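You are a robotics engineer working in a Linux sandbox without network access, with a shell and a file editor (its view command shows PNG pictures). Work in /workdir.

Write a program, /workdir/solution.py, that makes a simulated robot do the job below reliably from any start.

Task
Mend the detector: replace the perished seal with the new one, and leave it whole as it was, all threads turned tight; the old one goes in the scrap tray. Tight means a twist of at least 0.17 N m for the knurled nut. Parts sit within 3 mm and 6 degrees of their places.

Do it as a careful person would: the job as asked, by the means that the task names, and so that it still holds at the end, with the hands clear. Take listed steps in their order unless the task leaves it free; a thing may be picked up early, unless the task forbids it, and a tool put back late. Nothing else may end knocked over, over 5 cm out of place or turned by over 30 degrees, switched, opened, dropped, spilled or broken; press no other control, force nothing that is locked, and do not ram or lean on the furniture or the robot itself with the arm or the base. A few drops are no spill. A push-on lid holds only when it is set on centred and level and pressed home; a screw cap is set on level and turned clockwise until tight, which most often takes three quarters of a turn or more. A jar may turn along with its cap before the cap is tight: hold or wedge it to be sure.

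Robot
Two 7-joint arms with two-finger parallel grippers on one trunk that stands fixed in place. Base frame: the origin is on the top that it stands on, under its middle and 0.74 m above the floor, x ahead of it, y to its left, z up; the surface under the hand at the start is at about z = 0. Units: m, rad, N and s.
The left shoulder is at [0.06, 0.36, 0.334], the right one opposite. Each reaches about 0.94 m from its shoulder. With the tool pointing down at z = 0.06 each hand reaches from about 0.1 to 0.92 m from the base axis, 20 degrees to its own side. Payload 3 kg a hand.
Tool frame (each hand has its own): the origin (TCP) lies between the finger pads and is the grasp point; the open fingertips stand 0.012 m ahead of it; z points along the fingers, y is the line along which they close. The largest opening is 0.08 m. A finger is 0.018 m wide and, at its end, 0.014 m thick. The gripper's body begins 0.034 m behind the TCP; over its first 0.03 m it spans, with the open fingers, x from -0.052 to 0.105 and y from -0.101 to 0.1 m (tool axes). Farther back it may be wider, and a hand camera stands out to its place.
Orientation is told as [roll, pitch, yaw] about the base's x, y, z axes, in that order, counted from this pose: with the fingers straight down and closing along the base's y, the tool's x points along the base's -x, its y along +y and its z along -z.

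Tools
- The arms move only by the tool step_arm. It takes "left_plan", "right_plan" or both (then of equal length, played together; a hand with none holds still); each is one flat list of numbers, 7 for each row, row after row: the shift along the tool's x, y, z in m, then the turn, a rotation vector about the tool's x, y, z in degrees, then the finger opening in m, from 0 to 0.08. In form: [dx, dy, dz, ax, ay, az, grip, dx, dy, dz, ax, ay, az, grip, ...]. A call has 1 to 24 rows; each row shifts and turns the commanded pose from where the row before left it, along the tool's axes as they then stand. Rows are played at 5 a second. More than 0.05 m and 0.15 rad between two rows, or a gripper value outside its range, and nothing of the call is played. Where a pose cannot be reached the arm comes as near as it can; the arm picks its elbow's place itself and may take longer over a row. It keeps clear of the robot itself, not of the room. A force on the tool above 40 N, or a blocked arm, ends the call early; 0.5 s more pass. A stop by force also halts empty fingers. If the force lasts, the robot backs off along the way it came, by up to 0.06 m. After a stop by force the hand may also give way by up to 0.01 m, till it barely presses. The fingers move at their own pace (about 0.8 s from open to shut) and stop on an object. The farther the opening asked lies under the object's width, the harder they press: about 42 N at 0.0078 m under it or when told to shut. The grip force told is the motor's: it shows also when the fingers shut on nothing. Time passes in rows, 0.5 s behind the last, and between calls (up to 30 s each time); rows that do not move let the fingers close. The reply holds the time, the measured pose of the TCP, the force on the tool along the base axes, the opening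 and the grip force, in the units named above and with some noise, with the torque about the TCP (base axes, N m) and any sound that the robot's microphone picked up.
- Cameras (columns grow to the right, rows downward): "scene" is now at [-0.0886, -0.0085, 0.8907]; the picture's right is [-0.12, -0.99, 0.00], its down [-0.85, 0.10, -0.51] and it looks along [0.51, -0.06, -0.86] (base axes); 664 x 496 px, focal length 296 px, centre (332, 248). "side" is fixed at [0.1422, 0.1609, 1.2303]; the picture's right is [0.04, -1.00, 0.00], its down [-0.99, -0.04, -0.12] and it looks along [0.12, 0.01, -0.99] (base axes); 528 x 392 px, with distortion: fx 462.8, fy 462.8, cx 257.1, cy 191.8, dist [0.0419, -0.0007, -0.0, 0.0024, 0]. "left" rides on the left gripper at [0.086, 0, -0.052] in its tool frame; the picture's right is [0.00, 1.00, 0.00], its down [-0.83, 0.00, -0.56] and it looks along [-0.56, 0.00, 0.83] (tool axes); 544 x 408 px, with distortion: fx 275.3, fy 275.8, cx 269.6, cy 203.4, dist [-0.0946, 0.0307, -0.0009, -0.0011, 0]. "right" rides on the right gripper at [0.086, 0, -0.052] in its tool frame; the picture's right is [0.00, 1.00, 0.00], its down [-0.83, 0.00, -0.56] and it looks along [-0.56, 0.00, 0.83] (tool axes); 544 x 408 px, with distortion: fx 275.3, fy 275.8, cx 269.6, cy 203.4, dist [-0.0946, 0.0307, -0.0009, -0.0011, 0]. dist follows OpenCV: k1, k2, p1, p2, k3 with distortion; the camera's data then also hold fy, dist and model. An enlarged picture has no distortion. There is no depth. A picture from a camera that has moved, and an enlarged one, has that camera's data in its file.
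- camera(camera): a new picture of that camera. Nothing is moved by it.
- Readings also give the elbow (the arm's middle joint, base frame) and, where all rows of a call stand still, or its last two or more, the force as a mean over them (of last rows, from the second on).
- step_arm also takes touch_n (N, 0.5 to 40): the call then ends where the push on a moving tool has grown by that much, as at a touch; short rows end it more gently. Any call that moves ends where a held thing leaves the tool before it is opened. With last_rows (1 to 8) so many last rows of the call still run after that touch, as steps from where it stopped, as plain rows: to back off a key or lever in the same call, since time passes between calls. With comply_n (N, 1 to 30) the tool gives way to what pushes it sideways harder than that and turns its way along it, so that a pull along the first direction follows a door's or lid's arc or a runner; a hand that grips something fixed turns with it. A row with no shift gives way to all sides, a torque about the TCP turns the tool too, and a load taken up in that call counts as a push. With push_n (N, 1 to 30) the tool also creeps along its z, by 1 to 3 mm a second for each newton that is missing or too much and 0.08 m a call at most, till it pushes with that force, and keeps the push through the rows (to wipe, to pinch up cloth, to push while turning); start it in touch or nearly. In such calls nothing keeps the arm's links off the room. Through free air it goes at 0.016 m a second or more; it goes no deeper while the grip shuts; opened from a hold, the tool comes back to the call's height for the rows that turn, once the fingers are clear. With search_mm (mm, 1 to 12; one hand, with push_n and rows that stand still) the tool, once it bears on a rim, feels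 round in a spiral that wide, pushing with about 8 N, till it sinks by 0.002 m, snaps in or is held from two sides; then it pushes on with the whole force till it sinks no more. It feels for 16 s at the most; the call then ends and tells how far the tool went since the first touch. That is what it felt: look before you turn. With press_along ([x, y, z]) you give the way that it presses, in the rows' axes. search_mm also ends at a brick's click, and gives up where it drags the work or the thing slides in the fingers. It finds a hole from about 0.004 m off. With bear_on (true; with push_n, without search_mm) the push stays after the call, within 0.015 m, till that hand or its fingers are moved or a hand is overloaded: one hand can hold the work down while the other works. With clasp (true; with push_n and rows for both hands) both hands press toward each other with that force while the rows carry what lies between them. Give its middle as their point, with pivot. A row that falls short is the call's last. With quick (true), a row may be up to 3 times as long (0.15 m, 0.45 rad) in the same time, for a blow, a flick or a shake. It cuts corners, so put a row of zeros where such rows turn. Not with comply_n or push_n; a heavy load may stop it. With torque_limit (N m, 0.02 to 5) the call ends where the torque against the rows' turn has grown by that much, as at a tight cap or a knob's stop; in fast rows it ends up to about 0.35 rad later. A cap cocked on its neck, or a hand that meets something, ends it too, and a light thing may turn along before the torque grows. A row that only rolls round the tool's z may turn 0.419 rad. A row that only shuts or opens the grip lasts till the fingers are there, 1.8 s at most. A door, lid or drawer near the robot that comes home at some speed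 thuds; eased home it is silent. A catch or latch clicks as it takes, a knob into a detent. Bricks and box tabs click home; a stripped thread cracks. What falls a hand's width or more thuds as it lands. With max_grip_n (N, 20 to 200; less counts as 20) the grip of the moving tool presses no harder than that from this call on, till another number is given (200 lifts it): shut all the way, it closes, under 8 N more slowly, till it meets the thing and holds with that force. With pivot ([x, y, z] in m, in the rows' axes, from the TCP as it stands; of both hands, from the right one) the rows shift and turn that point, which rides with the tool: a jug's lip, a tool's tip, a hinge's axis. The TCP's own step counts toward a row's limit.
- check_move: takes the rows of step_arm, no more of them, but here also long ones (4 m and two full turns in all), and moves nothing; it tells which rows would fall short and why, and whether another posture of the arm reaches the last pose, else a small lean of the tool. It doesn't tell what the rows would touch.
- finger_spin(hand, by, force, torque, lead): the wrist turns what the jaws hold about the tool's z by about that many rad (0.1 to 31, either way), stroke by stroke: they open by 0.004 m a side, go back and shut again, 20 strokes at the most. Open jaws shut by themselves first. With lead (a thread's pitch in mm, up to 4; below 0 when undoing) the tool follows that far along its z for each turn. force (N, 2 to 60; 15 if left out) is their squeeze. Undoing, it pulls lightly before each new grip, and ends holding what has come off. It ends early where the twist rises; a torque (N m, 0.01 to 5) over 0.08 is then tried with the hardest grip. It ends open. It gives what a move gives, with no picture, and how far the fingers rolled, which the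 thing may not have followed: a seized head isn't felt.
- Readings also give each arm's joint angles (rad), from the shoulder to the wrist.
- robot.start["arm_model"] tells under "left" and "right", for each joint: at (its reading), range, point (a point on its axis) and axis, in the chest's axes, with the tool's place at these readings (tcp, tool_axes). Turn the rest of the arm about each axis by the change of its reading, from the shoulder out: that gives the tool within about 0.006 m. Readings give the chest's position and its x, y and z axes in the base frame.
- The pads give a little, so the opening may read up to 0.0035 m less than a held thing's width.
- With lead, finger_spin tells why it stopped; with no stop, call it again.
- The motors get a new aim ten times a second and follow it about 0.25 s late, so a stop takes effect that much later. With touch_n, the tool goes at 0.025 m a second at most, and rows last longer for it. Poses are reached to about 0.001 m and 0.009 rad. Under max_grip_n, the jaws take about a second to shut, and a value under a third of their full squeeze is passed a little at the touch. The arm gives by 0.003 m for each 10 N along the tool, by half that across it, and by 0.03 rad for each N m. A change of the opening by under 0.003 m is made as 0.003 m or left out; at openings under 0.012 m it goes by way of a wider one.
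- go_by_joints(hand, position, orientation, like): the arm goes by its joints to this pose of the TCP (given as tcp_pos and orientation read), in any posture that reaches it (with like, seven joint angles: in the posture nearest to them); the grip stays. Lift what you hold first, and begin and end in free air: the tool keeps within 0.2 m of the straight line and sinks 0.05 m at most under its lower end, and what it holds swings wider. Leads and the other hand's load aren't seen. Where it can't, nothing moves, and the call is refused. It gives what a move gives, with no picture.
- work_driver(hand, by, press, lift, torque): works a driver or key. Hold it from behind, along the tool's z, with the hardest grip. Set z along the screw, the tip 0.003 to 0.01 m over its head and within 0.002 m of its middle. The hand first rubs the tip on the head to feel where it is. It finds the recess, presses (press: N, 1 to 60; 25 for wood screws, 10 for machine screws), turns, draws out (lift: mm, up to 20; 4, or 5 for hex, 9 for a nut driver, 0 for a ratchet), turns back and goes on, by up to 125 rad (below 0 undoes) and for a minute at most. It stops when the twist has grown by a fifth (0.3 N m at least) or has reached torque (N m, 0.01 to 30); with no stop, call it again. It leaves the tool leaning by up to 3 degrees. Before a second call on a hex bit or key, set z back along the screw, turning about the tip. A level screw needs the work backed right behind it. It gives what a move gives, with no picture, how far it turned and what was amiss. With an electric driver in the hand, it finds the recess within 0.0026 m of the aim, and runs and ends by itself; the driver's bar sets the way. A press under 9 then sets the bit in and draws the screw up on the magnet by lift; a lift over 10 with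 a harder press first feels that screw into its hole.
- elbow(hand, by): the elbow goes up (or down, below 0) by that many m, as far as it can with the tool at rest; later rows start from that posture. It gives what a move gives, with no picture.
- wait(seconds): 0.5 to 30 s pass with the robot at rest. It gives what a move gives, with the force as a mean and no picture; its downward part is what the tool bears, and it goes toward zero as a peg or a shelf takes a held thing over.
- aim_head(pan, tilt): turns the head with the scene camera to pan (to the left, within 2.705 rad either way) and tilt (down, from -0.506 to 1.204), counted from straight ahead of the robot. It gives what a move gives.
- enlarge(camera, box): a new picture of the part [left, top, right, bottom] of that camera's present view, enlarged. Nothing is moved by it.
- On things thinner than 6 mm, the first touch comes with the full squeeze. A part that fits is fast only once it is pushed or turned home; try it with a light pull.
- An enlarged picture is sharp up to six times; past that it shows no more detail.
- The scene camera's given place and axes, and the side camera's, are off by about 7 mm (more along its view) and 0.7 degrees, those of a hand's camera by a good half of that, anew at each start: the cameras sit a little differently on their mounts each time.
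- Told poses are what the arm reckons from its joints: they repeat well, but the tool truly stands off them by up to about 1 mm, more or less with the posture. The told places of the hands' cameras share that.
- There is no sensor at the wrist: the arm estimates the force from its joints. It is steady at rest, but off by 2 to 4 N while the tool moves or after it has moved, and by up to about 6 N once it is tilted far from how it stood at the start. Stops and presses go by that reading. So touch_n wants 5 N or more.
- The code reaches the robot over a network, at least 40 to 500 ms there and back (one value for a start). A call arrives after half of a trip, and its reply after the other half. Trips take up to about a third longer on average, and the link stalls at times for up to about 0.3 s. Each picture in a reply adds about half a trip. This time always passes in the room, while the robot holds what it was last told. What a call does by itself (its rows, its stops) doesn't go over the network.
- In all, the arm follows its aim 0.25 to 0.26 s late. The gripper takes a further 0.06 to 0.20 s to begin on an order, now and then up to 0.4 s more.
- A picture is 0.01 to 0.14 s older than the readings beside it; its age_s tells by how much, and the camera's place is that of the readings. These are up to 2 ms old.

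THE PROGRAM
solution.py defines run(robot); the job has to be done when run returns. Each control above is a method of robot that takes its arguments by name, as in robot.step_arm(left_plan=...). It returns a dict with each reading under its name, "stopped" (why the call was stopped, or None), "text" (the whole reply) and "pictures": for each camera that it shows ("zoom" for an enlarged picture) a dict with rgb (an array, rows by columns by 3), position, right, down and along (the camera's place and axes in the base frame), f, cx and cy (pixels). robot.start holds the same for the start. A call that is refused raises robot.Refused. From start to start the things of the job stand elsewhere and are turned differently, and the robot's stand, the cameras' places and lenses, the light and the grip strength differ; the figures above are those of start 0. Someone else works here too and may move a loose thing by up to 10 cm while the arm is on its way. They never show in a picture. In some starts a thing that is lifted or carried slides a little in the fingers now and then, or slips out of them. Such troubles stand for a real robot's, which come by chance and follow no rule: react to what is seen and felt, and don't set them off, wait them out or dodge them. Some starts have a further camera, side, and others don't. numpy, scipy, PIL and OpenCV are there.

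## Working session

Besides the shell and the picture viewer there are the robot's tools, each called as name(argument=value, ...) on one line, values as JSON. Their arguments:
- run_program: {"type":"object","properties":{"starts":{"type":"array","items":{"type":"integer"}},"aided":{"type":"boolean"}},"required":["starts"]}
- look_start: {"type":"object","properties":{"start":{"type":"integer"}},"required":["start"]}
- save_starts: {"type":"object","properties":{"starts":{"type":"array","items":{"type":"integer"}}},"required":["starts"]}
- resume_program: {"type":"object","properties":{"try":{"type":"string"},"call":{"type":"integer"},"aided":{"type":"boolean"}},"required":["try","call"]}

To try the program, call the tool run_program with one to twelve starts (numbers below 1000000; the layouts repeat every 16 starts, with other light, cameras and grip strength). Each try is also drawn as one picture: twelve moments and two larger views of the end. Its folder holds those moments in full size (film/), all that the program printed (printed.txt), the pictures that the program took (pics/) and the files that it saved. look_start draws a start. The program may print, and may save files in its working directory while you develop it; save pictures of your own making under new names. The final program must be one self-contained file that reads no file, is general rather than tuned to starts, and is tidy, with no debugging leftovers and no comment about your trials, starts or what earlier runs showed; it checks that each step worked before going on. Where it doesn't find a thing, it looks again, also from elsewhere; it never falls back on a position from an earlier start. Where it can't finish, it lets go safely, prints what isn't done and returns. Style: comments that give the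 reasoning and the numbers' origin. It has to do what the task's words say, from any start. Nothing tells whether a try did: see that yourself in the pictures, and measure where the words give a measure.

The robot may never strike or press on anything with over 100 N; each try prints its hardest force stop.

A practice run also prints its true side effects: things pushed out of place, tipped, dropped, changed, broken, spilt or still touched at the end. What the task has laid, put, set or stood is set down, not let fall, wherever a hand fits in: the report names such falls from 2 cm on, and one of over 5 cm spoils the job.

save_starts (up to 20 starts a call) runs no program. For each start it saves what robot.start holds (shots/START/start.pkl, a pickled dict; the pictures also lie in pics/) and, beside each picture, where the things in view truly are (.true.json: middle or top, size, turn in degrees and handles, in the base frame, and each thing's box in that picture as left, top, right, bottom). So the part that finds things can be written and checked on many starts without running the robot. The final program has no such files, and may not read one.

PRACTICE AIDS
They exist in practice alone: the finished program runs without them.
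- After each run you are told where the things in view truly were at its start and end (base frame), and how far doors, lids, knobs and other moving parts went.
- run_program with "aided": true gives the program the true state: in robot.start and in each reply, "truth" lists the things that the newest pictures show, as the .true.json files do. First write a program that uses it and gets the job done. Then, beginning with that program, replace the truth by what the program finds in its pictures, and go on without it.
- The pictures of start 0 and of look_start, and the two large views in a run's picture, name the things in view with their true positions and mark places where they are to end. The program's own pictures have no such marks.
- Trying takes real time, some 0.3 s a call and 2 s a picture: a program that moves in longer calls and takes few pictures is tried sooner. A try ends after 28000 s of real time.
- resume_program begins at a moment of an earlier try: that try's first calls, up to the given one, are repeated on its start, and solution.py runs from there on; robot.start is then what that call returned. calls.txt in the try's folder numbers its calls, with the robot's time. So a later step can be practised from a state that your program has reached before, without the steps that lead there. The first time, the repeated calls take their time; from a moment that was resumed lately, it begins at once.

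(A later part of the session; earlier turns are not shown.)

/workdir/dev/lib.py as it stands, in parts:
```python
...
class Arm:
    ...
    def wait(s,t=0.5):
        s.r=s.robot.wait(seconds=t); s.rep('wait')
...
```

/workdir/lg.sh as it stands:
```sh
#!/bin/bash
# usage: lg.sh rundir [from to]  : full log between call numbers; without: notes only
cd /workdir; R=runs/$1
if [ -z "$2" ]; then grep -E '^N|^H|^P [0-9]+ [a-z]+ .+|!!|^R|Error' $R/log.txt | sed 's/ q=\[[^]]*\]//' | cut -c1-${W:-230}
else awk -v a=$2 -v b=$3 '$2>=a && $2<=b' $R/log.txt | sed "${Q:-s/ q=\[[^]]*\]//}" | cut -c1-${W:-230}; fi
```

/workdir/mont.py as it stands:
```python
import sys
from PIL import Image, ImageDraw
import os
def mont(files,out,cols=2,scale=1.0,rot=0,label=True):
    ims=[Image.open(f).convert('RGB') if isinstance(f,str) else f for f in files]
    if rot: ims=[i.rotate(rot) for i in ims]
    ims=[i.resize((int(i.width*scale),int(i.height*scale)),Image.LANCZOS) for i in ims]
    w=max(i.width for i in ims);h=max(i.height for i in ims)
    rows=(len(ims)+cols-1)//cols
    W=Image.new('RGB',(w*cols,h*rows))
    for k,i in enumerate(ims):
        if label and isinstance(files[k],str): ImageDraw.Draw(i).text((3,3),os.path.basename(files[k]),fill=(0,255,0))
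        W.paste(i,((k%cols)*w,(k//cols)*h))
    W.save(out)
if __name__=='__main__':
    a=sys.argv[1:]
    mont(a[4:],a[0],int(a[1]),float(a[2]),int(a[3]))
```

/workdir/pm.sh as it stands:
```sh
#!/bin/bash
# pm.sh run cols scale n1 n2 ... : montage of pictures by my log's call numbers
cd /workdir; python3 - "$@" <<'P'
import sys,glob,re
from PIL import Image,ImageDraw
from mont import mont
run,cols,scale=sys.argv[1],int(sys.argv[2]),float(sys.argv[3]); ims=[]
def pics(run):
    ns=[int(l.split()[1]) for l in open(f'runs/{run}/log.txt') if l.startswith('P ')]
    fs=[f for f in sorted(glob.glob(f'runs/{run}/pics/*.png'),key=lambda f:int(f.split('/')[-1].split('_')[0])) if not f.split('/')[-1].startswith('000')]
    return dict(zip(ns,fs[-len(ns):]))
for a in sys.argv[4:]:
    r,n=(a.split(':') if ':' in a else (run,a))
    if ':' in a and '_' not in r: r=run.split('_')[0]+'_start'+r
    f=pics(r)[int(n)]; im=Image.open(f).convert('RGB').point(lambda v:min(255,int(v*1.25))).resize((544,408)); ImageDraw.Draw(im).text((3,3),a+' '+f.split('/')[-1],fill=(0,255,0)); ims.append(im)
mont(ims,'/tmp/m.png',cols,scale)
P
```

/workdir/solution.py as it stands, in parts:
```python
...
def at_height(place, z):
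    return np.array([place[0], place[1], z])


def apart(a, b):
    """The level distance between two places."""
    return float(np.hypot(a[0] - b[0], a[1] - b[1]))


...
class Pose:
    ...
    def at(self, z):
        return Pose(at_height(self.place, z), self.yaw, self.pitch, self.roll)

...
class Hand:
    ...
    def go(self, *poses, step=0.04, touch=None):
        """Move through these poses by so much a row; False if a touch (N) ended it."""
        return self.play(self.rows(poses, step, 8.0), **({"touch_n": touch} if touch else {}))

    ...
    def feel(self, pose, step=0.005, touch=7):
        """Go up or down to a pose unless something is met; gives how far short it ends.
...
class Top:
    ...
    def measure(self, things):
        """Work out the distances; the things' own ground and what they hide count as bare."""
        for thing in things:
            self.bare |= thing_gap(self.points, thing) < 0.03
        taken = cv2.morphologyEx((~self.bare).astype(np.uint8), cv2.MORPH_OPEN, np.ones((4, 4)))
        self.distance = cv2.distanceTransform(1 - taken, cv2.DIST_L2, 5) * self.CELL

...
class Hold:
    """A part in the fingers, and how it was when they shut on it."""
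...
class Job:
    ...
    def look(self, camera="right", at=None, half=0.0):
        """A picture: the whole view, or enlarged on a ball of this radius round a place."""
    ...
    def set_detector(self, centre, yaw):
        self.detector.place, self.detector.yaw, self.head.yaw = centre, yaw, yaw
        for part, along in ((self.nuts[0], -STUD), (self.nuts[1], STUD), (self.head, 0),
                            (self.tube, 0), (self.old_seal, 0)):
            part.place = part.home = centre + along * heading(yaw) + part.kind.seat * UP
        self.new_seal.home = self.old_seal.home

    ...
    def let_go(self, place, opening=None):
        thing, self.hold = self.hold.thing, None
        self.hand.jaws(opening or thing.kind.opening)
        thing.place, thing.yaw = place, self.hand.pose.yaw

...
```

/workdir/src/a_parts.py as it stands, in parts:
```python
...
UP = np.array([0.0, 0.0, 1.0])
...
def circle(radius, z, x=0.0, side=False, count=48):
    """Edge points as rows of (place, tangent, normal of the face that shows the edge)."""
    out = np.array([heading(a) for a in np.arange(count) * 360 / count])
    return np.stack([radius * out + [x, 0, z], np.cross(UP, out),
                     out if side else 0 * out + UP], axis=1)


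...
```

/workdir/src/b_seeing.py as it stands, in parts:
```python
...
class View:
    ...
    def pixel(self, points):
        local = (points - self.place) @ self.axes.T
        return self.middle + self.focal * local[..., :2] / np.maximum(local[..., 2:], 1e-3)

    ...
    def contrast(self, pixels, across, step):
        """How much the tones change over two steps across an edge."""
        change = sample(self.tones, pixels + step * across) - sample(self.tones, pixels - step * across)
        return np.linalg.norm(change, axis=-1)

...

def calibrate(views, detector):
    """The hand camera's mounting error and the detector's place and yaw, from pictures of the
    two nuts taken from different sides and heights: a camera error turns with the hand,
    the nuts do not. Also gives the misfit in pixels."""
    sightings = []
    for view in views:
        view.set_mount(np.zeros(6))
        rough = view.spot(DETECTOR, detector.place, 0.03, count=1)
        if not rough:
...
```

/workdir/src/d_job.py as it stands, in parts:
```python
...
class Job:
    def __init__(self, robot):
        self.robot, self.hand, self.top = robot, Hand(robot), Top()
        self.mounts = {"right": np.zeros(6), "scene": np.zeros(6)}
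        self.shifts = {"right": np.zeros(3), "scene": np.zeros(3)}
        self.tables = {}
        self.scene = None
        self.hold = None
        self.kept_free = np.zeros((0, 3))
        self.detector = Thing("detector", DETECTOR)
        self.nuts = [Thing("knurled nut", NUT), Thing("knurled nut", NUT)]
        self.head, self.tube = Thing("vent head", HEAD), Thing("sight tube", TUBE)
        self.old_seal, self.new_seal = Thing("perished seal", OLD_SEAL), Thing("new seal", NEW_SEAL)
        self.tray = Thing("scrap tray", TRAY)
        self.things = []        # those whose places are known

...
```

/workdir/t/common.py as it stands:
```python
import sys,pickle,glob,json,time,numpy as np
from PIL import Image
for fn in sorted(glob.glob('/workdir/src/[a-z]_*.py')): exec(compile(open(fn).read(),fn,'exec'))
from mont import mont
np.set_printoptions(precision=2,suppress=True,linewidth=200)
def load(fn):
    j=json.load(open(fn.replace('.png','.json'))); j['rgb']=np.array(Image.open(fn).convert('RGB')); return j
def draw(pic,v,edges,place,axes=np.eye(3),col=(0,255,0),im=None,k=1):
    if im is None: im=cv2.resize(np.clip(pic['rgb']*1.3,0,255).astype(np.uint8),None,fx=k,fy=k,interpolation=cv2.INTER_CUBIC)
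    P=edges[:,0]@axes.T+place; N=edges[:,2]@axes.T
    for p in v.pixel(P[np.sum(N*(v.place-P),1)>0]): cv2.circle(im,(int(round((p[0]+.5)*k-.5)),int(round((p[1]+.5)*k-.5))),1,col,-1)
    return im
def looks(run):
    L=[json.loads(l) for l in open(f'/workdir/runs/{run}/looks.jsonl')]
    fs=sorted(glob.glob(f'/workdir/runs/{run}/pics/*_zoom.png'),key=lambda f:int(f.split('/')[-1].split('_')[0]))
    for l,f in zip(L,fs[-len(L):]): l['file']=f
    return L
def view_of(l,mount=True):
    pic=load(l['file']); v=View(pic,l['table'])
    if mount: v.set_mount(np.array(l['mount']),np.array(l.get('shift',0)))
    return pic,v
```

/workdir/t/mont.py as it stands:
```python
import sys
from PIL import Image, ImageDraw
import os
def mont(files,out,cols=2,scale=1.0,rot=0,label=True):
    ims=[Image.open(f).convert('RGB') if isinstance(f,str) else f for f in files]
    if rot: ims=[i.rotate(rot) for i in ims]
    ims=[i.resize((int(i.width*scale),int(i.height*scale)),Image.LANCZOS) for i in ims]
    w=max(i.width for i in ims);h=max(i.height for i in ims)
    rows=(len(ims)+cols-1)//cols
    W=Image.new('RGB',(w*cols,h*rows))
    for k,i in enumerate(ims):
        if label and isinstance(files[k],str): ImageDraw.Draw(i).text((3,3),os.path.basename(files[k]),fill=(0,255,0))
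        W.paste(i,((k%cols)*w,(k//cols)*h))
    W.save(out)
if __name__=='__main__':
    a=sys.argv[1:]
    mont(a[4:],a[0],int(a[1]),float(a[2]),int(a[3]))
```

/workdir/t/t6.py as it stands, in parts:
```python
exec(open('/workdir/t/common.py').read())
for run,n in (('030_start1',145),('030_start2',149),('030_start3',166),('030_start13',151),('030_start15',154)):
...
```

```bash
cd /workdir && ./pm.sh 034_start10 3 1.0 64 67 78 11:201 11:207 5:199
```

```text
(no output)
```

View /tmp/m.png

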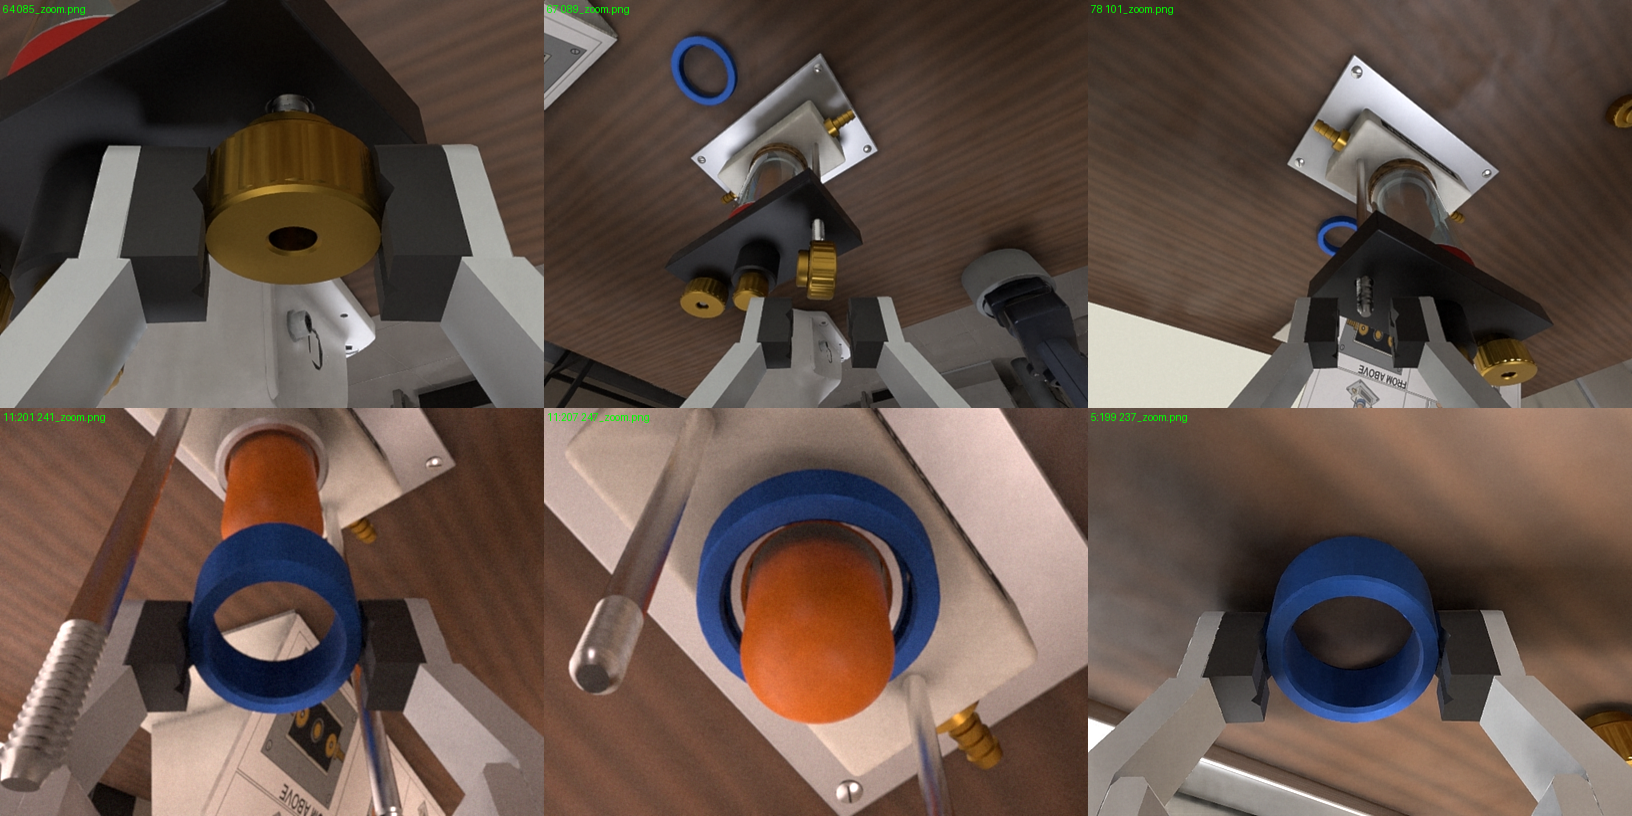

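```bash
cd /workdir && cat > t/t10.py <<'E'
exec(open('/workdir/t/common.py').read())
ims=[]
for run in ('034_start0','034_start2','034_start4','034_start6','034_start7','034_start11'):
    L=looks(run)
    l=[l for l in L if l['held']=='new seal'][-1]
    l2=L[L.index(l)+1]
    for l in (l,l2):
        pic,v=view_of(l); det=np.array([t for t in l['things'] if t[0]=='detector'][0][1])
        best=[]
        for r in (0.0195,0.020,0.0205):
            for z in np.arange(0.046,0.064,0.001):
                e=circle(r,z); px=v.pixel(e[:,0]+det); c=v.pixel(det+z*UP); ac=px-c; ac/=np.linalg.norm(ac,axis=1,keepdims=True)
                best.append((float(np.mean(np.minimum(v.contrast(px,ac,1.5),0.3))),r,round(z,4)))
        print(run,l['n'],sorted(best)[::-1][:3])
        im=draw(pic,v,circle(0.020,0.056),det); im=draw(pic,v,circle(0.020,0.042),det,col=(255,0,0),im=im)
        ims.append(Image.fromarray(im))
mont(ims[:6],'/tmp/m.png',3,1.0)
E
python3 t/t10.py
```

```text
034_start0 202 [(0.19622164964675903, 0.0205, np.float64(0.06)), (0.19598369300365448, 0.0195, np.float64(0.063)), (0.1923648864030838, 0.0205, np.float64(0.061))]
034_start0 208 [(0.2193867713212967, 0.0205, np.float64(0.061)), (0.21878035366535187, 0.0205, np.float64(0.06)), (0.21794724464416504, 0.0205, np.float64(0.059))]
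034_start2 203 [(0.20369815826416016, 0.0195, np.float64(0.063)), (0.19201374053955078, 0.0205, np.float64(0.061)), (0.18581044673919678, 0.0205, np.float64(0.06))]
034_start2 209 [(0.23103173077106476, 0.0205, np.float64(0.059)), (0.22567279636859894, 0.0205, np.float64(0.061)), (0.22498257458209991, 0.0205, np.float64(0.06))]
034_start4 197 [(0.20780910551548004, 0.0195, np.float64(0.063)), (0.2036159783601761, 0.0205, np.float64(0.061)), (0.19924332201480865, 0.0205, np.float64(0.062))]
034_start4 203 [(0.2226085066795349, 0.0205, np.float64(0.06)), (0.22243082523345947, 0.0205, np.float64(0.062)), (0.2223997265100479, 0.0205, np.float64(0.061))]
034_start6 202 [(0.20940327644348145, 0.0205, np.float64(0.061)), (0.20460517704486847, 0.0195, np.float64(0.063)), (0.1946602612733841, 0.0205, np.float64(0.06))]
034_start6 208 [(0.22264820337295532, 0.0205, np.float64(0.062)), (0.22216999530792236, 0.0205, np.float64(0.061)), (0.2213558554649353, 0.0205, np.float64(0.06))]
034_start7 201 [(0.20675699412822723, 0.0205, np.float64(0.062)), (0.1992395669221878, 0.0205, np.float64(0.063)), (0.1932409554719925, 0.0205, np.float64(0.061))]
034_start7 207 [(0.2226320058107376, 0.0205, np.float64(0.061)), (0.22238095104694366, 0.0205, np.float64(0.063)), (0.22035253047943115, 0.0205, np.float64(0.062))]
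034_start11 201 [(0.19786997139453888, 0.0195, np.float64(0.061)), (0.18529176712036133, 0.0195, np.float64(0.062)), (0.18278323113918304, 0.02, np.float64(0.062))]
034_start11 207 [(0.1696142703294754, 0.0195, np.float64(0.062)), (0.15979506075382233, 0.0195, np.float64(0.063)), (0.1588243693113327, 0.02, np.float64(0.063))]
```

View /tmp/m.png

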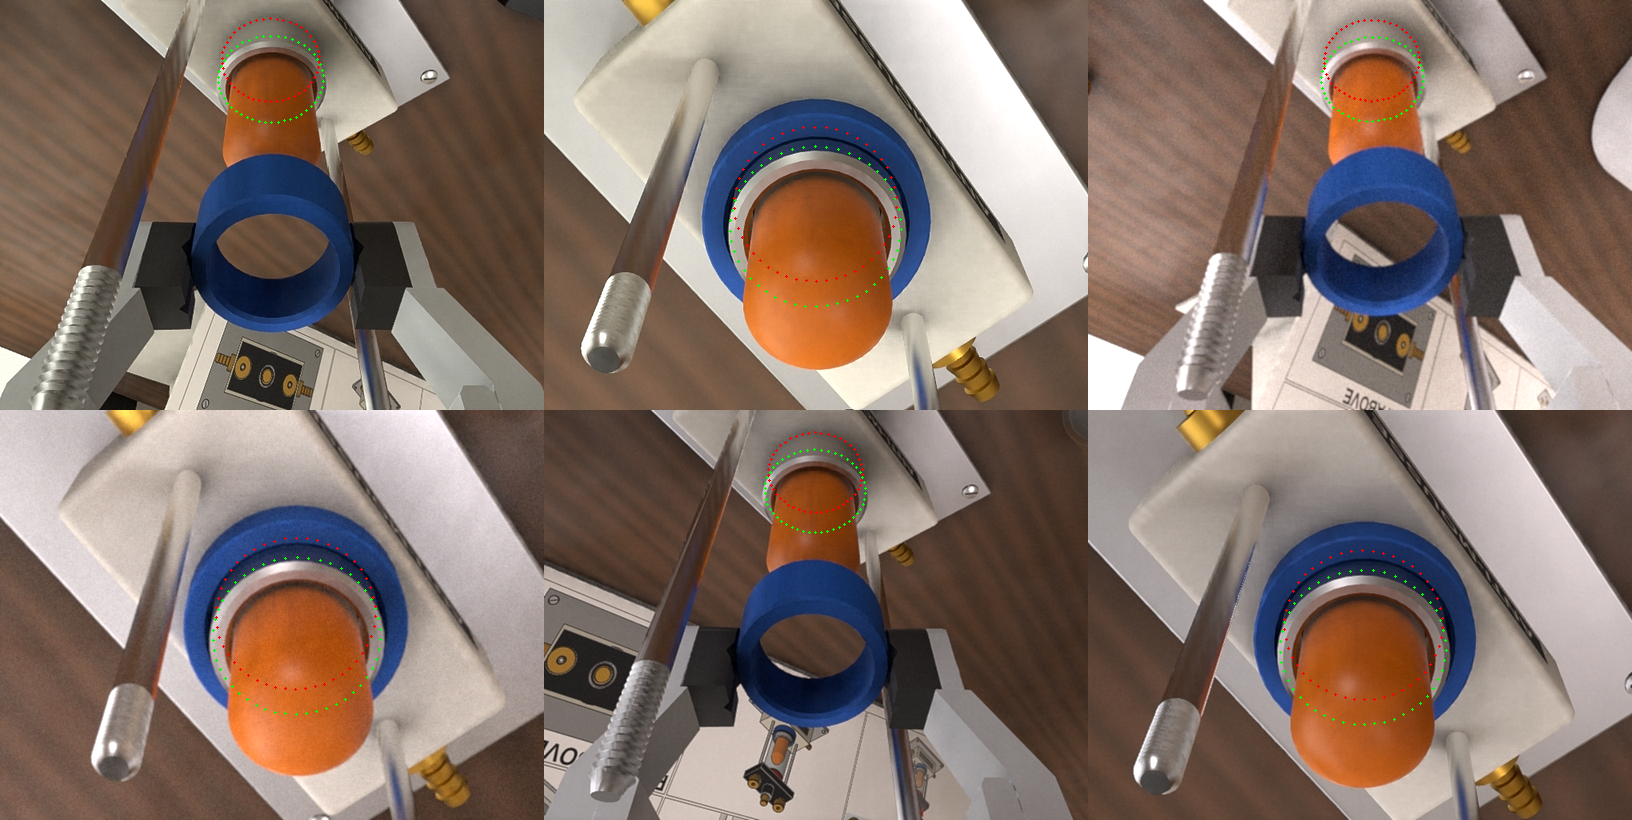

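```bash
cd /workdir && ls exp; cat exp/$(ls -t exp | head -1); python3 - <<'E'
import json
for run,n in (('034_start11',201),('034_start5',225),('034_start10',78)):
    l=[l for l in map(json.loads,open(f'/workdir/runs/{run}/looks.jsonl')) if l['n']==n][0]
    print({k:v for k,v in l.items() if k!='truth'})
E
```

```text
e1.py
e2.py
e3.py
_YAWS=('knurled nut',)
def run(robot):
    hand = Hand(robot); hand.opening = 0.033
    hand.jaws(0.033)
    def still():
        hand.now = robot.step_arm(right_plan=[0,0,0,0,0,0,hand.opening]*8)
    def feel(stud):
        A=[];b=[]
        for yaw in (135, 45):
            hand.go(Pose(at_height(stud, 0.1725), yaw))
            hand.jaws(0.019)
            n = heading(hand.pose.yaw + 90)[:2]; A.append(n); b.append(n @ hand.pose.place[:2])
            hand.jaws(0.033)
        c = np.linalg.solve(A, b); note("felt", stud[:2]*1000, c*1000); return at_height(c, 0)
    for d in ((-1, .8), (1.5, 1), (0, -2), (0, 0)):
        c = feel(np.array([0.235 + d[0]/1000, 0.099 + d[1]/1000, 0]))
    for k in range(8):
        hand.go(Pose(at_height(c, 0.1715), 135))
        hand.now = robot.finger_spin(hand="right", by=1.5, force=30, torque=0.25, lead=1)
        hand.opening = 0.033; hand.aim = Pose(hand.pose.place, 90); hand.aim = hand.pose
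        done = "rose to the torque" in hand.now["text"]
        robot.camera(camera="right")
        if done: break
    for k in range(2):
        hand.go(Pose(at_height(c, 0.1715), 135))
        hand.now = robot.finger_spin(hand="right", by=1.5, force=30, torque=0.25, lead=1)
        hand.opening = 0.033; hand.aim = Pose(hand.pose.place, 90); hand.aim = hand.pose
        robot.camera(camera="right")
    hand.go(Pose(at_height(c, 0.1715), 135))
    hand.twist([(0.033, -10, 0)], pace=5); still()
    hand.jaws(0.0); still()
    for k in range(12):
        hand.now = robot.step_arm(right_plan=[0,0,0,0,0,3,0.0] + [0,0,0,0,0,0,0.0]*8)
        robot.camera(camera="right")
    hand.aim = hand.pose
    hand.jaws(0.033); still()
    hand.go(hand.pose.at(0.23))
{'n': 201, 'camera': 'right', 'mount': [-0.0008425391553178393, 0.004174127801095539, 0.005736234165334475, 0.005804853328466086, -0.0032045627616555843, -0.0005157271664845135], 'table': [0.3523063361644745, 0.22233183681964874, 4.173886775970459], 'place': [0.286, 0.1905, 0.1349], 'angles': [52.196455136417995, -0.11459155902616465, 0.11459155902616465], 'width': 0.0374, 'shift': [-0.0010867849181325773, -3.840247945210984e-05, 0.0], 'held': 'new seal', 'things': [['detector', [0.28554979170459105, 0.19024410079829474, 0.0], 90.07570097963213], ['vent head', [0.13641542057166076, -0.009417638745280716, 0.0], 183.26986171282613], ['sight tube', [0.16036720605159924, 0.09041335711143729, 0.0], 180.0], ['perished seal', [0.30171546336339716, -0.19856118275180618, 0.004], -58.21251198529164], ['knurled nut', [0.1608157305672223, 0.16463162704943135, 0.0], 0.0], ['knurled nut', [0.41137581064788037, 0.09024367703738494, 0.0], 180.0], ['new seal', [0.3098871608110724, 1.778205984862913e-05, 0.0], 0.0], ['scrap tray', [0.30171546336339716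, -0.19856118275180618, 0.0], -58.14748629844979]]}
{'n': 225, 'camera': 'right', 'mount': [0.0015260201724482299, 0.0018210731910126318, 0.0023479690632182177, 0.00040302398557435376, -0.004252338222382628, 1.400629381569989e-05], 'table': [0.23514613509178162, 0.18930137157440186, 4.279097557067871], 'place': [0.3351, 0.1397, 0.1349], 'angles': [51.79538467982642, -0.11459155902616465, 0.0], 'width': 0.0387, 'shift': [0.0008367188089099531, 2.3599576905453112e-06, 0.0], 'held': 'new seal', 'things': [['detector', [0.3349480235907083, 0.13970318975321783, 0.0], 89.93208492091155], ['vent head', [0.535266060728106, -0.08468555400425803, 0.0], 75.37737464589934], ['sight tube', [0.509503236360687, 0.08914459775157893, 0.0], 180.0], ['perished seal', [0.2388818972372817, -0.08118346150415463, 0.004], -38.9038342893829], ['knurled nut', [0.43591944244634706, 0.014467061241281219, 0.0], 180.0], ['knurled nut', [0.18518321452466602, 0.1887839829225004, 0.0], 180.0], ['new seal', [0.20025560744333518, 0.09599118996558224, 0.0], 0.0], ['scrap tray', [0.2388818972372817, -0.08118346150415463, 0.0], 50.8140553789304]]}
{'n': 78, 'camera': 'right', 'mount': [-0.0032586940129271224, -0.0042418885819538975, 0.004723412078812663, 0.0051388783263665565, -0.004159559441941955, -0.0017003007456461979], 'table': [0.22966808080673218, 0.1905120313167572, 4.035006046295166], 'place': [0.3363, 0.0992, 0.1777], 'angles': [35.17960862103254, -0.17188733853924698, 0.11459155902616465], 'width': 0.0188, 'shift': [-0.00032474288686012986, 0.0015434115181155728, 0.0], 'held': None, 'things': [['detector', [0.3356826697645915, 0.1400746530170673, 0.0], 89.89710376913746], ['vent head', [0.3356826697645915, 0.1400746530170673, 0.143], 89.89710376913746], ['sight tube', [0.3356826697645915, 0.1400746530170673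, 0.054], 0.0], ['perished seal', [0.3356826697645915, 0.1400746530170673, 0.042], 0.0], ['knurled nut', [0.33560903880549614, 0.09907471913319546, 0.0], 144.9010263885852], ['knurled nut', [0.33575630072368684, 0.18107458690093917, 0.155], 0.0], ['new seal', [0.43775, 0.145125, 0.0], 0.0], ['scrap tray', [0.40599999999999997, -0.244, 0.0], -52.5]]}
```

```bash
cd /workdir && cat > dev/restore.py <<'E'

def restore(robot):
    s=STATE; job=Job(robot)
    job.mounts['right']=np.array(s['mount']); job.shifts['right']=np.array(s['shift']); job.tables['right']=s['table']
    if s.get('scene'): job.shifts['scene']=np.array(s['scene'])
    th=s['things']; job.set_detector(np.array(th[0][1]),th[0][2])
    job.things=[job.detector,job.head,job.tube,job.old_seal,*job.nuts,job.new_seal,job.tray]
    for t,(n,p,y) in zip(job.things,th): t.place,t.yaw=np.array(p),y
    job.top.bare[:]=True
    if s.get('leaflet'): job.top.bare[np.linalg.norm(job.top.points[...,:2]-np.array(s['leaflet'][:2]),axis=-1)<0.12]=False
    job.top.measure(job.things)
    if s['held']:
        t=min([t for t in job.things if t.name==s['held']],key=lambda t:apart(t.place,job.hand.pose.place))
        job.hold=Hold(t,job.hand.pose,job.hand.width); job.hand.opening=t.kind.shut
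    job.kept_free=np.array([[9.,9,9]])
    return job
E
cat > mk.sh <<'E'
#!/bin/bash
# mk.sh exp/file.py [RUN N]: solution = sources + state of look N + experiment (redefines run) + proxy
cd /workdir
echo > /tmp/state.py
if [ -n "$2" ]; then python3 - $2 $3 > /tmp/state.py <<'P'
import json,sys
L=list(map(json.loads,open(f'/workdir/runs/{sys.argv[1]}/looks.jsonl')))
l=[l for l in L if l['n']<=int(sys.argv[2]) and l['camera']=='right'][-1]
lf=[t['centre'] for k in L for t in (k['truth'] or []) if t['name']=='leaflet']
sc=[k['shift'] for k in L if k['camera']=='scene']
l.pop('truth'); l['leaflet']=lf[0] if lf else None; l['scene']=sc[-1] if sc else None
print('STATE =',l)
P
fi
cat src/[a-z]_*.py /tmp/state.py dev/restore.py $1 dev/proxy.py > solution.py; python3 -c "import ast;ast.parse(open('/workdir/solution.py').read())"
E
cat > exp/e4.py <<'E'
def run(robot):
    job=restore(robot); hand=job.hand; seal=job.new_seal
    pose=Pose(at_height(seal.home,0.0712),hand.aim.yaw)
    def peek(): job.look(at=hand.pose.place-0.008*UP,half=0.042)
    for z in (0.12,0.11,0.10,0.088,0.078,0.074,0.0712):
        hand.feel(pose.at(z),step=0.003 if z>0.08 else 0.0015); peek()
    job.let_go(seal.home,0.06); peek()
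    hand.go(pose.at(0.11),step=0.02); job.look(at=seal.home+0.012*UP,half=0.045)
E
./mk.sh exp/e4.py 034_start11 201
```

```text
(no output)
```

resume_program(try="034_start11", call=201, aided=true)

```text
start 11: the program crashed; ended at 452 s after 1 calls; force stops 0; side effects: fob seal is still touched; picture: runs/035_start11/film.png
truly, at the start (base frame, m): detector float middle [0.285, 0.19, 0.073], turned -90.0 degrees; seal middle [0.31, 0.002, 0.006], turned 46.0 degrees; sight tube middle [0.285, 0.19, 0.094], turned -90.0 degrees; vent head middle [0.285, 0.19, 0.164], turned -90.0 degrees; knurled nut middle [0.285, 0.231, 0.163], turned -90.0 degrees; knurled nut middle [0.285, 0.149, 0.163], turned -90.0 degrees; perished seal middle [0.285, 0.19, 0.048], turned -90.0 degrees; scrap tray top [0.302, -0.198, 0.004], turned -58.0 degrees; leaflet middle [0.5, 0.508, 0.133], turned -101.0 degrees
truly, at the end (base frame, m): detector float middle [0.285, 0.19, 0.073], turned -90.0 degrees; seal middle [0.286, 0.191, 0.111], turned 29.0 degrees; sight tube middle [0.16, 0.09, 0.04], turned -88.0 degrees; top gasket middle [0.16, 0.09, 0.082], turned -88.0 degrees; vent head middle [0.136, -0.01, 0.021], turned 3.0 degrees; knurled nut middle [0.41, 0.09, 0.008], turned 122.0 degrees; knurled nut middle [0.16, 0.165, 0.008], turned 4.0 degrees; perished seal middle [0.302, -0.199, 0.01], turned -103.0 degrees; scrap tray top [0.302, -0.198, 0.004], turned -58.0 degrees; leaflet middle [0.5, 0.508, 0.133], turned -101.0 degrees; scrap tray middle [0.302, -0.198, 0.011], turned -58.0 degrees
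Traceback (most recent call last):
  File "solution.py", line 1504, in run
    try: _run(_Proxy(robot))
         ~~~~^^^^^^^^^^^^^^^
  File "solution.py", line 1447, in run
    hand.feel(pose.at(z),step=0.003 if z>0.08 else 0.0015); peek()
                                                            ~~~~^^
  File "solution.py", line 1445, in peek
    def peek(): job.look(at=hand.pose.place-0.008*UP,half=0.042)
                ~~~~~~~~^^^^^^^^^^^^^^^^^^^^^^^^^^^^^^^^^^^^^^^^
  File "solution.py", line 1494, in _dev_look
    v=_look(self,camera,at,half); p=self.hand.pose
  File "solution.py", line 700, in look
    lens = self.robot.start["pictures"][camera]
           ~~~~~~~~~~~~~~~~~~~~~~~~~~~~^^^^^^^^
KeyError: 'right'
```

```bash
cd /workdir && python3 - <<'E'
p='dev/restore.py'; s=open(p).read()
s=s.replace("    s=STATE; job=Job(robot)\n","""    s=STATE
    r=robot.camera(camera='right'); pics=dict(r['pictures']); pics.update(robot.camera(camera='scene')['pictures'])
    w=robot.wait(seconds=0.5)
    robot.start={**robot.start,**w,'pictures':pics}
    job=Job(robot)
""")
open(p,'w').write(s)
E
./mk.sh exp/e4.py 034_start11 201
```

```text
(no output)
```

resume_program(try="034_start11", call=201, aided=true)

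```text
start 11: the program ran to its end; ended at 474 s after 21 calls; force stops 0; side effects: none; picture: runs/036_start11/film.png
truly, at the start (base frame, m): detector float middle [0.285, 0.19, 0.073], turned -90.0 degrees; seal middle [0.31, 0.002, 0.006], turned 46.0 degrees; sight tube middle [0.285, 0.19, 0.094], turned -90.0 degrees; vent head middle [0.285, 0.19, 0.164], turned -90.0 degrees; knurled nut middle [0.285, 0.231, 0.163], turned -90.0 degrees; knurled nut middle [0.285, 0.149, 0.163], turned -90.0 degrees; perished seal middle [0.285, 0.19, 0.048], turned -90.0 degrees; scrap tray top [0.302, -0.198, 0.004], turned -58.0 degrees; leaflet middle [0.5, 0.508, 0.133], turned -101.0 degrees
truly, at the end (base frame, m): detector float middle [0.285, 0.19, 0.073], turned -90.0 degrees; seal middle [0.285, 0.19, 0.048], turned 33.0 degrees; sight tube middle [0.16, 0.09, 0.04], turned -88.0 degrees; top gasket middle [0.16, 0.09, 0.082], turned -88.0 degrees; vent head middle [0.136, -0.01, 0.021], turned 3.0 degrees; knurled nut middle [0.41, 0.09, 0.008], turned 122.0 degrees; knurled nut middle [0.16, 0.165, 0.008], turned 4.0 degrees; perished seal middle [0.302, -0.199, 0.01], turned -103.0 degrees; scrap tray top [0.302, -0.198, 0.004], turned -58.0 degrees; leaflet middle [0.5, 0.508, 0.133], turned -101.0 degrees; scrap tray middle [0.302, -0.198, 0.011], turned -58.0 degrees
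```

```bash
cd /workdir; ./lg.sh 036_start11 0 100 | cut -c1-150;  ./pm.sh 036_start11 3 0.9 $(grep '^P' runs/036_start11/log.txt | awk '{print $2}' | tail -9)
```

```text
P 1 right float[285 190 73] seal[286 192 126] tube[160 90 40] gasket[160 90 82] head[136 -10 21]y3 nut[410 90 8] nut[160 165 8] old[302 -199 10] tray[
P 2 scene 
m 3 t=452.4 wait [285.9 190.2 135.2] [0.1 -0.1 52.2] F[0.8 -0.1 1.0] Mz=0.07 w=37.4 gf=3.4 {'seconds': 0.5}  
m 4 t=454.6 6 [285.7 190.2 119.6] [0.1 -0.1 52.2] F[-0.5 1.2 0.1] Mz=-0.02 w=37.4 gf=2.8 {'touch_n': 7}  
P 5 right seal[286 192 111]
H 5 seal [-1.6 0.8 0.1] tilt 0 w 37.4
m 6 t=456.9 4 [285.1 190.4 109.7] [-0.3 0.3 52.2] F[-0.7 1.1 0.7] Mz=-0.03 w=46.9 gf=41.2 {'touch_n': 7}  
P 7 right seal[285 192 101]
H 7 seal [-1.2 1.1 0.2] tilt 0 w 46.9
m 8 t=459.2 4 [284.9 190.5 100.5] [-0.2 0.3 52.2] F[0.3 0.7 0.0] Mz=-0.05 w=52.5 gf=39.6 {'touch_n': 7}  
P 9 right seal[285 192 92]
H 9 seal [-1.3 0.9 -0.0] tilt 0 w 52.5
m 10 t=461.8 5 [285.7 190.3 88.1] [0.0 0.1 51.7] F[-0.1 0.6 0.9] Mz=0.01 w=52.5 gf=39.7 {'touch_n': 7}  
P 11 right seal[285 191 79]
H 11 seal [-0.1 1.0 0.6] tilt 0 w 52.5
m 12 t=464.8 7 [285.1 189.9 78.5] [0.0 0.0 52.3] F[0.3 0.9 1.2] Mz=0.02 w=52.5 gf=39.8 {'touch_n': 7}  
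P 13 right seal[285 191 70]
H 13 seal [-0.8 0.8 -0.0] tilt 0 w 52.5
m 14 t=466.9 3 [285.5 190.5 74.6] [0.0 0.0 52.3] F[0.1 0.1 1.9] Mz=-0.01 w=52.5 gf=40.2 {'touch_n': 7}  
P 15 right seal[286 192 66]t1
H 15 seal [-1.5 0.5 0.1] tilt 1 w 52.5
m 16 t=468.8 2 [285.2 190.1 71.1] [0.0 0.1 52.3] F[-0.7 -0.8 1.5] Mz=-0.01 w=52.5 gf=39.8 {'touch_n': 7}  
P 17 right seal[285 191 62]t6
H 17 seal [-0.6 0.7 0.6] tilt 6 w 52.5
m 18 t=470.8 1 [285.2 190.1 71.0] [0.0 0.0 52.3] F[0.1 0.1 0.9] Mz=-0.01 w=59.5 gf=0.1   
P 19 right seal[285 190 48]
m 20 t=472.7 2 [285.5 190.1 109.9] [0.0 0.0 52.3] F[0.7 0.3 0.2] Mz=-0.01 w=59.5 gf=0.0   
P 21 right 
```

View /tmp/m.png

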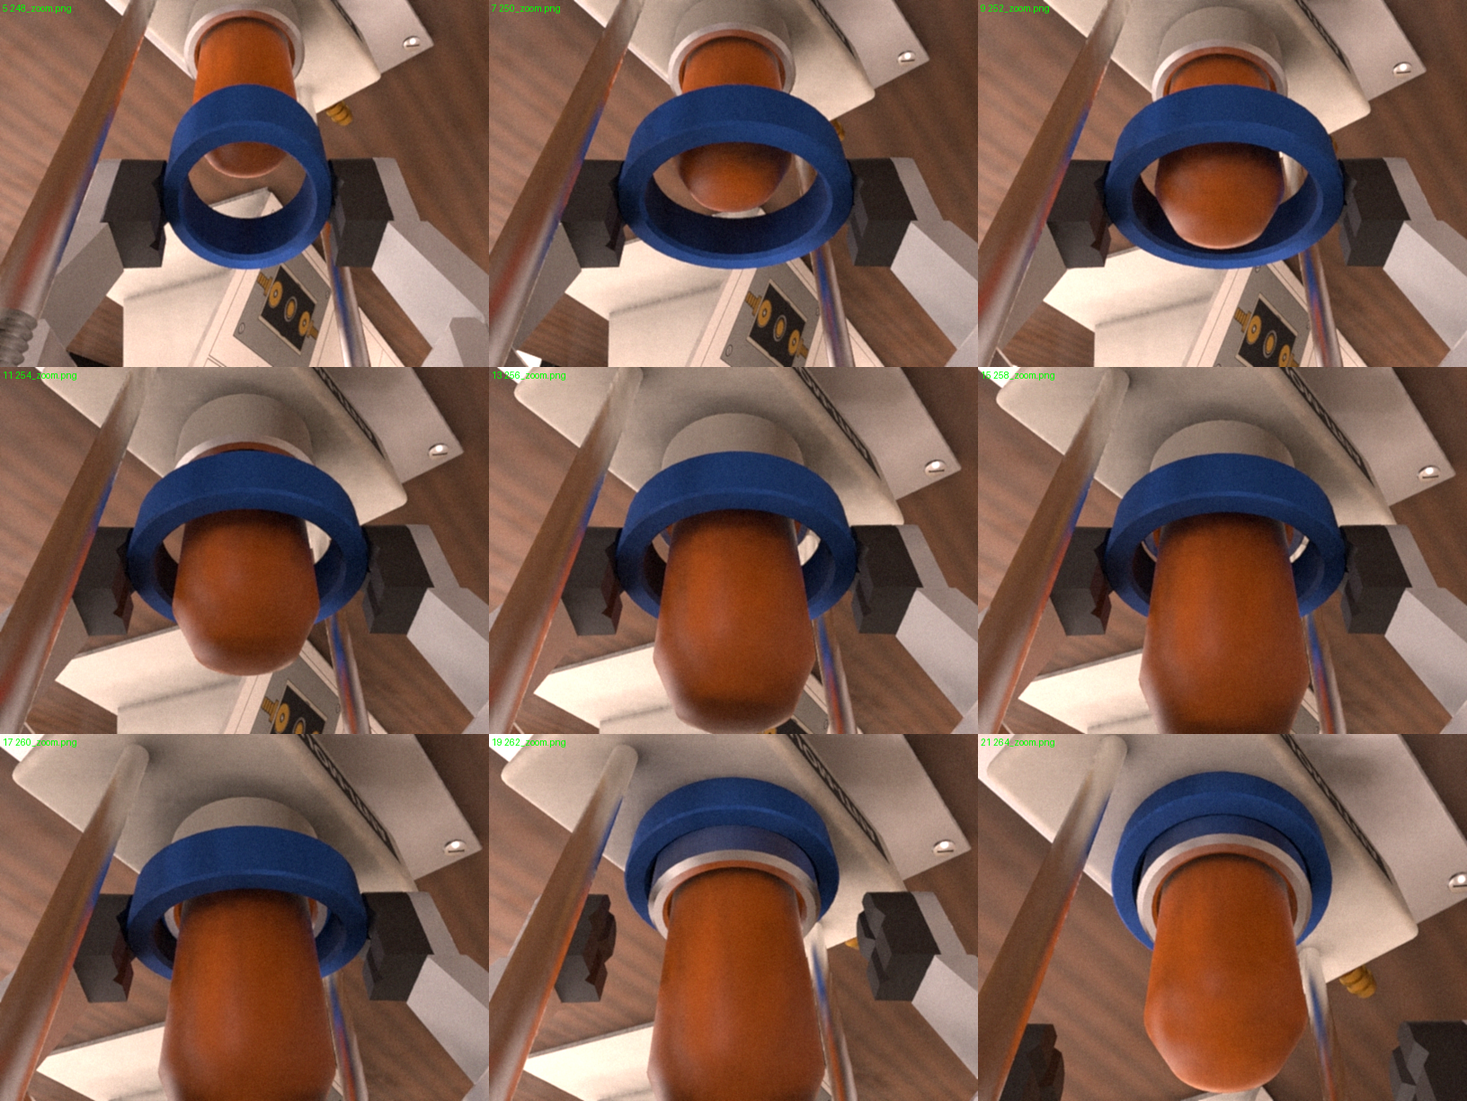

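```bash
cd /workdir && python3 - <<'E'
import glob,re,numpy as np
S={}
for f in sorted(glob.glob('runs/034_*/log.txt')):
    L=open(f).read().split('\n'); run=f.split('/')[1]
    for i,l in enumerate(L):
        m=re.match(r'H (\d+) (.*) \[(.*)\] tilt (\d+) w (.*)',l)
        if m and m[2]!='perished seal':
            o=np.array(m[3].split(),float)
            if abs(o).max()>2.2 or int(m[4])>2: print(run,l,'|',L[i+1][:60] if 'depth' in L[i+1] else '')
        m=re.match(r'N \d+ t=\S+ sits (.*) \[(.*)\] (\S+) (\S+) (\S+)',l)
        if m: S.setdefault(m[1],[]).append((np.linalg.norm(np.array(m[2].split(),float)),float(m[4]),float(m[5])))
        m=re.match(r'N \d+ t=\S+ close (.*?) \[(.*?)\] \(\(\[(.*?)\] (\S+) ([\d.]+)',l)
        if m: S.setdefault('close '+m[1],[]).append((1000*np.linalg.norm(np.array(m[2].split(),float)-np.array(m[3].split(),float)),float(m[5]),0))
        m=re.match(r'N \d+ t=\S+ seated (.*?) \[(.*?)\]',l)
        if m: o=np.array(m[2].split(),float)*1000; S.setdefault('seated '+m[1],[]).append((np.hypot(*o[:2]),o[2],0))
        if 'moved?' in l and float(l.split()[-1])>0.3: print(run,l)
for k,v in S.items():
    v=np.array(v); print(k,len(v),np.round(np.percentile(v,[0,10,50,90,100],axis=0).T,2).tolist())
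E
./lg.sh 034_start14 236 262 | cut -c1-150
```

```text
034_start10 H 67 knurled nut [-18.5 3.8 35.1] tilt 111 w 24.4 | 
034_start12 H 264 knurled nut [2.6 -0.9 -0.3] tilt 0 w 24.1 | N 264 t=466.9 depth knurled nut -1.451 0.8018
034_start14 H 124 vent head [0.3 0.6 5.3] tilt 0 w 51.4 | N 124 t=276.9 depth vent head 4.882 0.6458
034_start14 H 226 sight tube [-0.6 0.5 5.5] tilt 0 w 48.0 | N 226 t=411.2 depth sight tube 4.55 0.4049
034_start14 H 248 vent head [-0.7 0.4 7.0] tilt 0 w 51.2 | N 248 t=439.0 depth vent head 6.439 0.7482
034_start14 H 249 vent head [-0.7 0.4 7.0] tilt 0 w 51.2 | 
034_start14 H 256 vent head [-0.8 0.0 7.6] tilt 1 w 51.2 | 
034_start14 H 258 vent head [-0.2 0.6 8.2] tilt 1 w 51.2 | N 258 t=449.7 depth vent head 7.078 0.787
034_start14 N 292 t=487.6 moved? knurled nut [0.1926 0.0199 0.    ] [ 0.2645 -0.0207  0.    ] 0.99940014 0.773
034_start14 H 308 knurled nut [-0.1 0.3 3.9] tilt 0 w 23.7 | N 308 t=502.5 depth knurled nut 3.517 0.6411
034_start5 H 225 seal [-0.2 0.3 2.4] tilt 0 w 38.7 | N 225 t=414.8 depth new seal 2.588 0.6468
034_start6 H 202 seal [-0.2 0.2 4.1] tilt 0 w 36.5 | N 202 t=403.7 depth new seal 3.528 0.5799
034_start8 N 150 t=320.9 moved? knurled nut [0.1607 0.1656 0.    ] [0.1295 0.0781 0.    ] 0.74193144 0.5167
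034_start8 N 175 t=366.9 moved? scrap tray [ 0.206 -0.176  0.   ] [ 0.226 -0.204  0.   ] 0.64610666 0.5772
034_start9 N 267 t=462.4 moved? knurled nut [0.2651 0.0424 0.    ] [0.237  0.1002 0.    ] 1.0 1
close knurled nut 42 [[0.14, 0.23, 0.69, 2.07, 34.85], [0.54, 0.71, 0.79, 0.88, 0.92], [0.0, 0.0, 0.0, 0.0, 0.0]]
close vent head 21 [[0.1, 0.2, 0.6, 1.22, 1.94], [0.87, 0.88, 0.9, 0.95, 0.97], [0.0, 0.0, 0.0, 0.0, 0.0]]
close sight tube 20 [[0.1, 0.19, 0.7, 1.4, 1.94], [0.86, 0.87, 0.92, 0.97, 0.98], [0.0, 0.0, 0.0, 0.0, 0.0]]
close new seal 12 [[0.22, 1.89, 3.36, 4.83, 6.82], [0.83, 0.98, 0.99, 1.0, 1.0], [0.0, 0.0, 0.0, 0.0, 0.0]]
new seal 13 [[0.06, 0.24, 0.98, 7.54, 9.15], [0.31, 0.4, 0.67, 0.71, 0.71], [0.38, 0.5, 0.68, 0.69, 0.69]]
seated sight tube 9 [[0.2, 0.22, 0.41, 0.65, 0.71], [-0.4, -0.4, 0.0, 0.38, 0.7], [0.0, 0.0, 0.0, 0.0, 0.0]]
sight tube 9 [[0.28, 0.33, 0.93, 0.96, 1.04], [0.85, 0.89, 0.94, 0.96, 0.97], [1.0, 1.0, 1.0, 1.0, 1.0]]
seated vent head 9 [[0.0, 0.08, 0.45, 0.85, 1.12], [-1.0, -1.0, -0.4, 0.96, 1.6], [0.0, 0.0, 0.0, 0.0, 0.0]]
vent head 16 [[0.08, 0.2, 0.53, 1.09, 1.25], [0.74, 0.77, 0.82, 0.87, 0.93], [0.5, 0.51, 0.84, 0.85, 0.85]]
seated knurled nut 18 [[0.1, 0.22, 0.39, 0.82, 1.08], [-1.2, -0.55, 0.05, 0.6, 0.8], [0.0, 0.0, 0.0, 0.0, 0.0]]
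knurled nut 68 [[0.05, 0.19, 0.58, 1.39, 1.96], [0.49, 0.6, 0.72, 0.82, 0.87], [1.0, 1.0, 1.0, 1.0, 1.0]]
P 236 right 
m 237 t=426.3 5 [436.2 -9.9 87.4] [-0.1 0.3 88.2] F[0.1 0.6 -0.6] Mz=0.03 w=72.0 gf=0.0   
P 238 right 
N 238 t=426.3 close vent head [ 0.4362 -0.0099  0.    ] (([ 0.435  -0.0101  0.    ] 88.26 0.8734))
m 240 t=427.3 1 [435.2 -9.6 87.7] [-0.1 0.2 88.2] F[0.4 0.3 -0.9] Mz=0.10 w=72.0 gf=0.1   
m 241 t=428.3 2 [435.5 -9.8 62.5] [0.0 -0.2 88.2] F[-0.1 0.7 -0.2] Mz=-0.01 w=72.0 gf=0.1   
m 242 t=430.8 10 [434.6 -9.7 15.0] [0.0 -0.2 88.2] F[0.9 1.9 -0.2] Mz=-0.19 w=72.0 gf=0.0 {'touch_n': 7}  
m 243 t=432.5 1 [434.5 -9.9 14.7] [0.1 -0.2 88.2] F[0.9 1.6 -0.4] Mz=-0.24 w=51.5 gf=40.5   
P 244 right 
H 244 vent head [0.1 -0.5 0.2] tilt 0 w 51.5
N 244 t=432.5 depth vent head 0.02936 0.7223
m 245 t=434.6 7 [435.0 -10.3 49.4] [0.0 0.2 88.2] F[1.1 1.3 -2.6] Mz=-0.18 w=51.5 gf=40.6 {'touch_n': 15}  
m 246 t=436.2 5 [434.6 -9.6 214.7] [-0.1 0.3 88.2] F[0.6 1.2 -3.4] Mz=-0.16 w=51.2 gf=39.8   
m 247 t=439.0 11 [185.4 190.3 214.5] [0.0 0.0 90.0] F[1.2 1.3 -1.5] Mz=0.09 w=51.2 gf=39.7   
P 248 right head[185 191 214]y-90
H 248 vent head [-0.7 0.4 7.0] tilt 0 w 51.2
N 248 t=439.0 depth vent head 6.439 0.7482
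N 248 t=439.0 TROUBLE the vent head has slid in the fingers
P 249 right 
H 249 vent head [-0.7 0.4 7.0] tilt 0 w 51.2
m 250 t=440.0 1 [185.4 190.1 214.6] [0.0 0.0 90.1] F[1.1 1.3 -1.7] Mz=0.05 w=51.2 gf=39.7 {'touch_n': 15}  
m 251 t=441.4 4 [185.5 190.1 360.2] [0.0 0.0 90.1] F[0.6 0.8 -3.2] Mz=-0.14 w=51.2 gf=39.2   
m 252 t=444.3 go_by_joints [349.8 -50.3 359.7] [0.0 0.0 92.0] F[0.8 2.5 -2.0] Mz=-0.04 w=51.2 gf=39.9   
N 252 t=444.3 STEP vent head on
m 254 t=446.1 3 [436.0 -8.9 359.5] [0.0 0.2 88.0] F[0.5 1.0 -2.0] Mz=0.03 w=51.2 gf=38.9   
m 255 t=447.7 5 [435.0 -9.8 225.1] [-0.1 0.1 88.1] F[0.2 2.7 -2.5] Mz=-0.02 w=51.2 gf=39.0   
P 256 right head[435 -9 224]y-92t1
H 256 vent head [-0.8 0.0 7.6] tilt 1 w 51.2
N 256 t=447.7 park vent head [ 0.4354 -0.0097  0.0145] 88.02
m 257 t=449.7 6 [435.6 -9.2 54.7] [0.0 0.1 88.1] F[-0.4 1.9 -1.0] Mz=0.14 w=51.2 gf=39.3   
P 258 right head[435 -9 53]y-92t1
H 258 vent head [-0.2 0.6 8.2] tilt 1 w 51.2
N 258 t=449.7 depth vent head 7.078 0.787
m 259 t=451.8 7 [435.6 -9.2 22.6] [0.0 0.1 88.0] F[0.1 2.0 -0.4] Mz=-0.02 w=51.2 gf=39.8 {'touch_n': 7}  
m 260 t=453.3 11 [436.0 -8.9 22.1] [0.0 -0.2 88.1] F[-0.4 2.0 1.0] Mz=0.06 w=51.2 gf=39.4 {'touch_n': 6} TOUCH 
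m 261 t=454.6 11 [435.3 -8.7 21.9] [0.0 -0.2 88.1] F[0.4 1.9 -0.4] Mz=0.07 w=51.2 gf=39.1 {'touch_n': 7} TOUCH 
m 262 t=455.9 11 [435.6 -8.4 21.9] [0.0 -0.2 88.1] F[0.0 2.1 0.6] Mz=0.08 w=51.2 gf=39.4 {'touch_n': 7} TOUCH 
N 262 t=455.9 above vent head 0.0074
```

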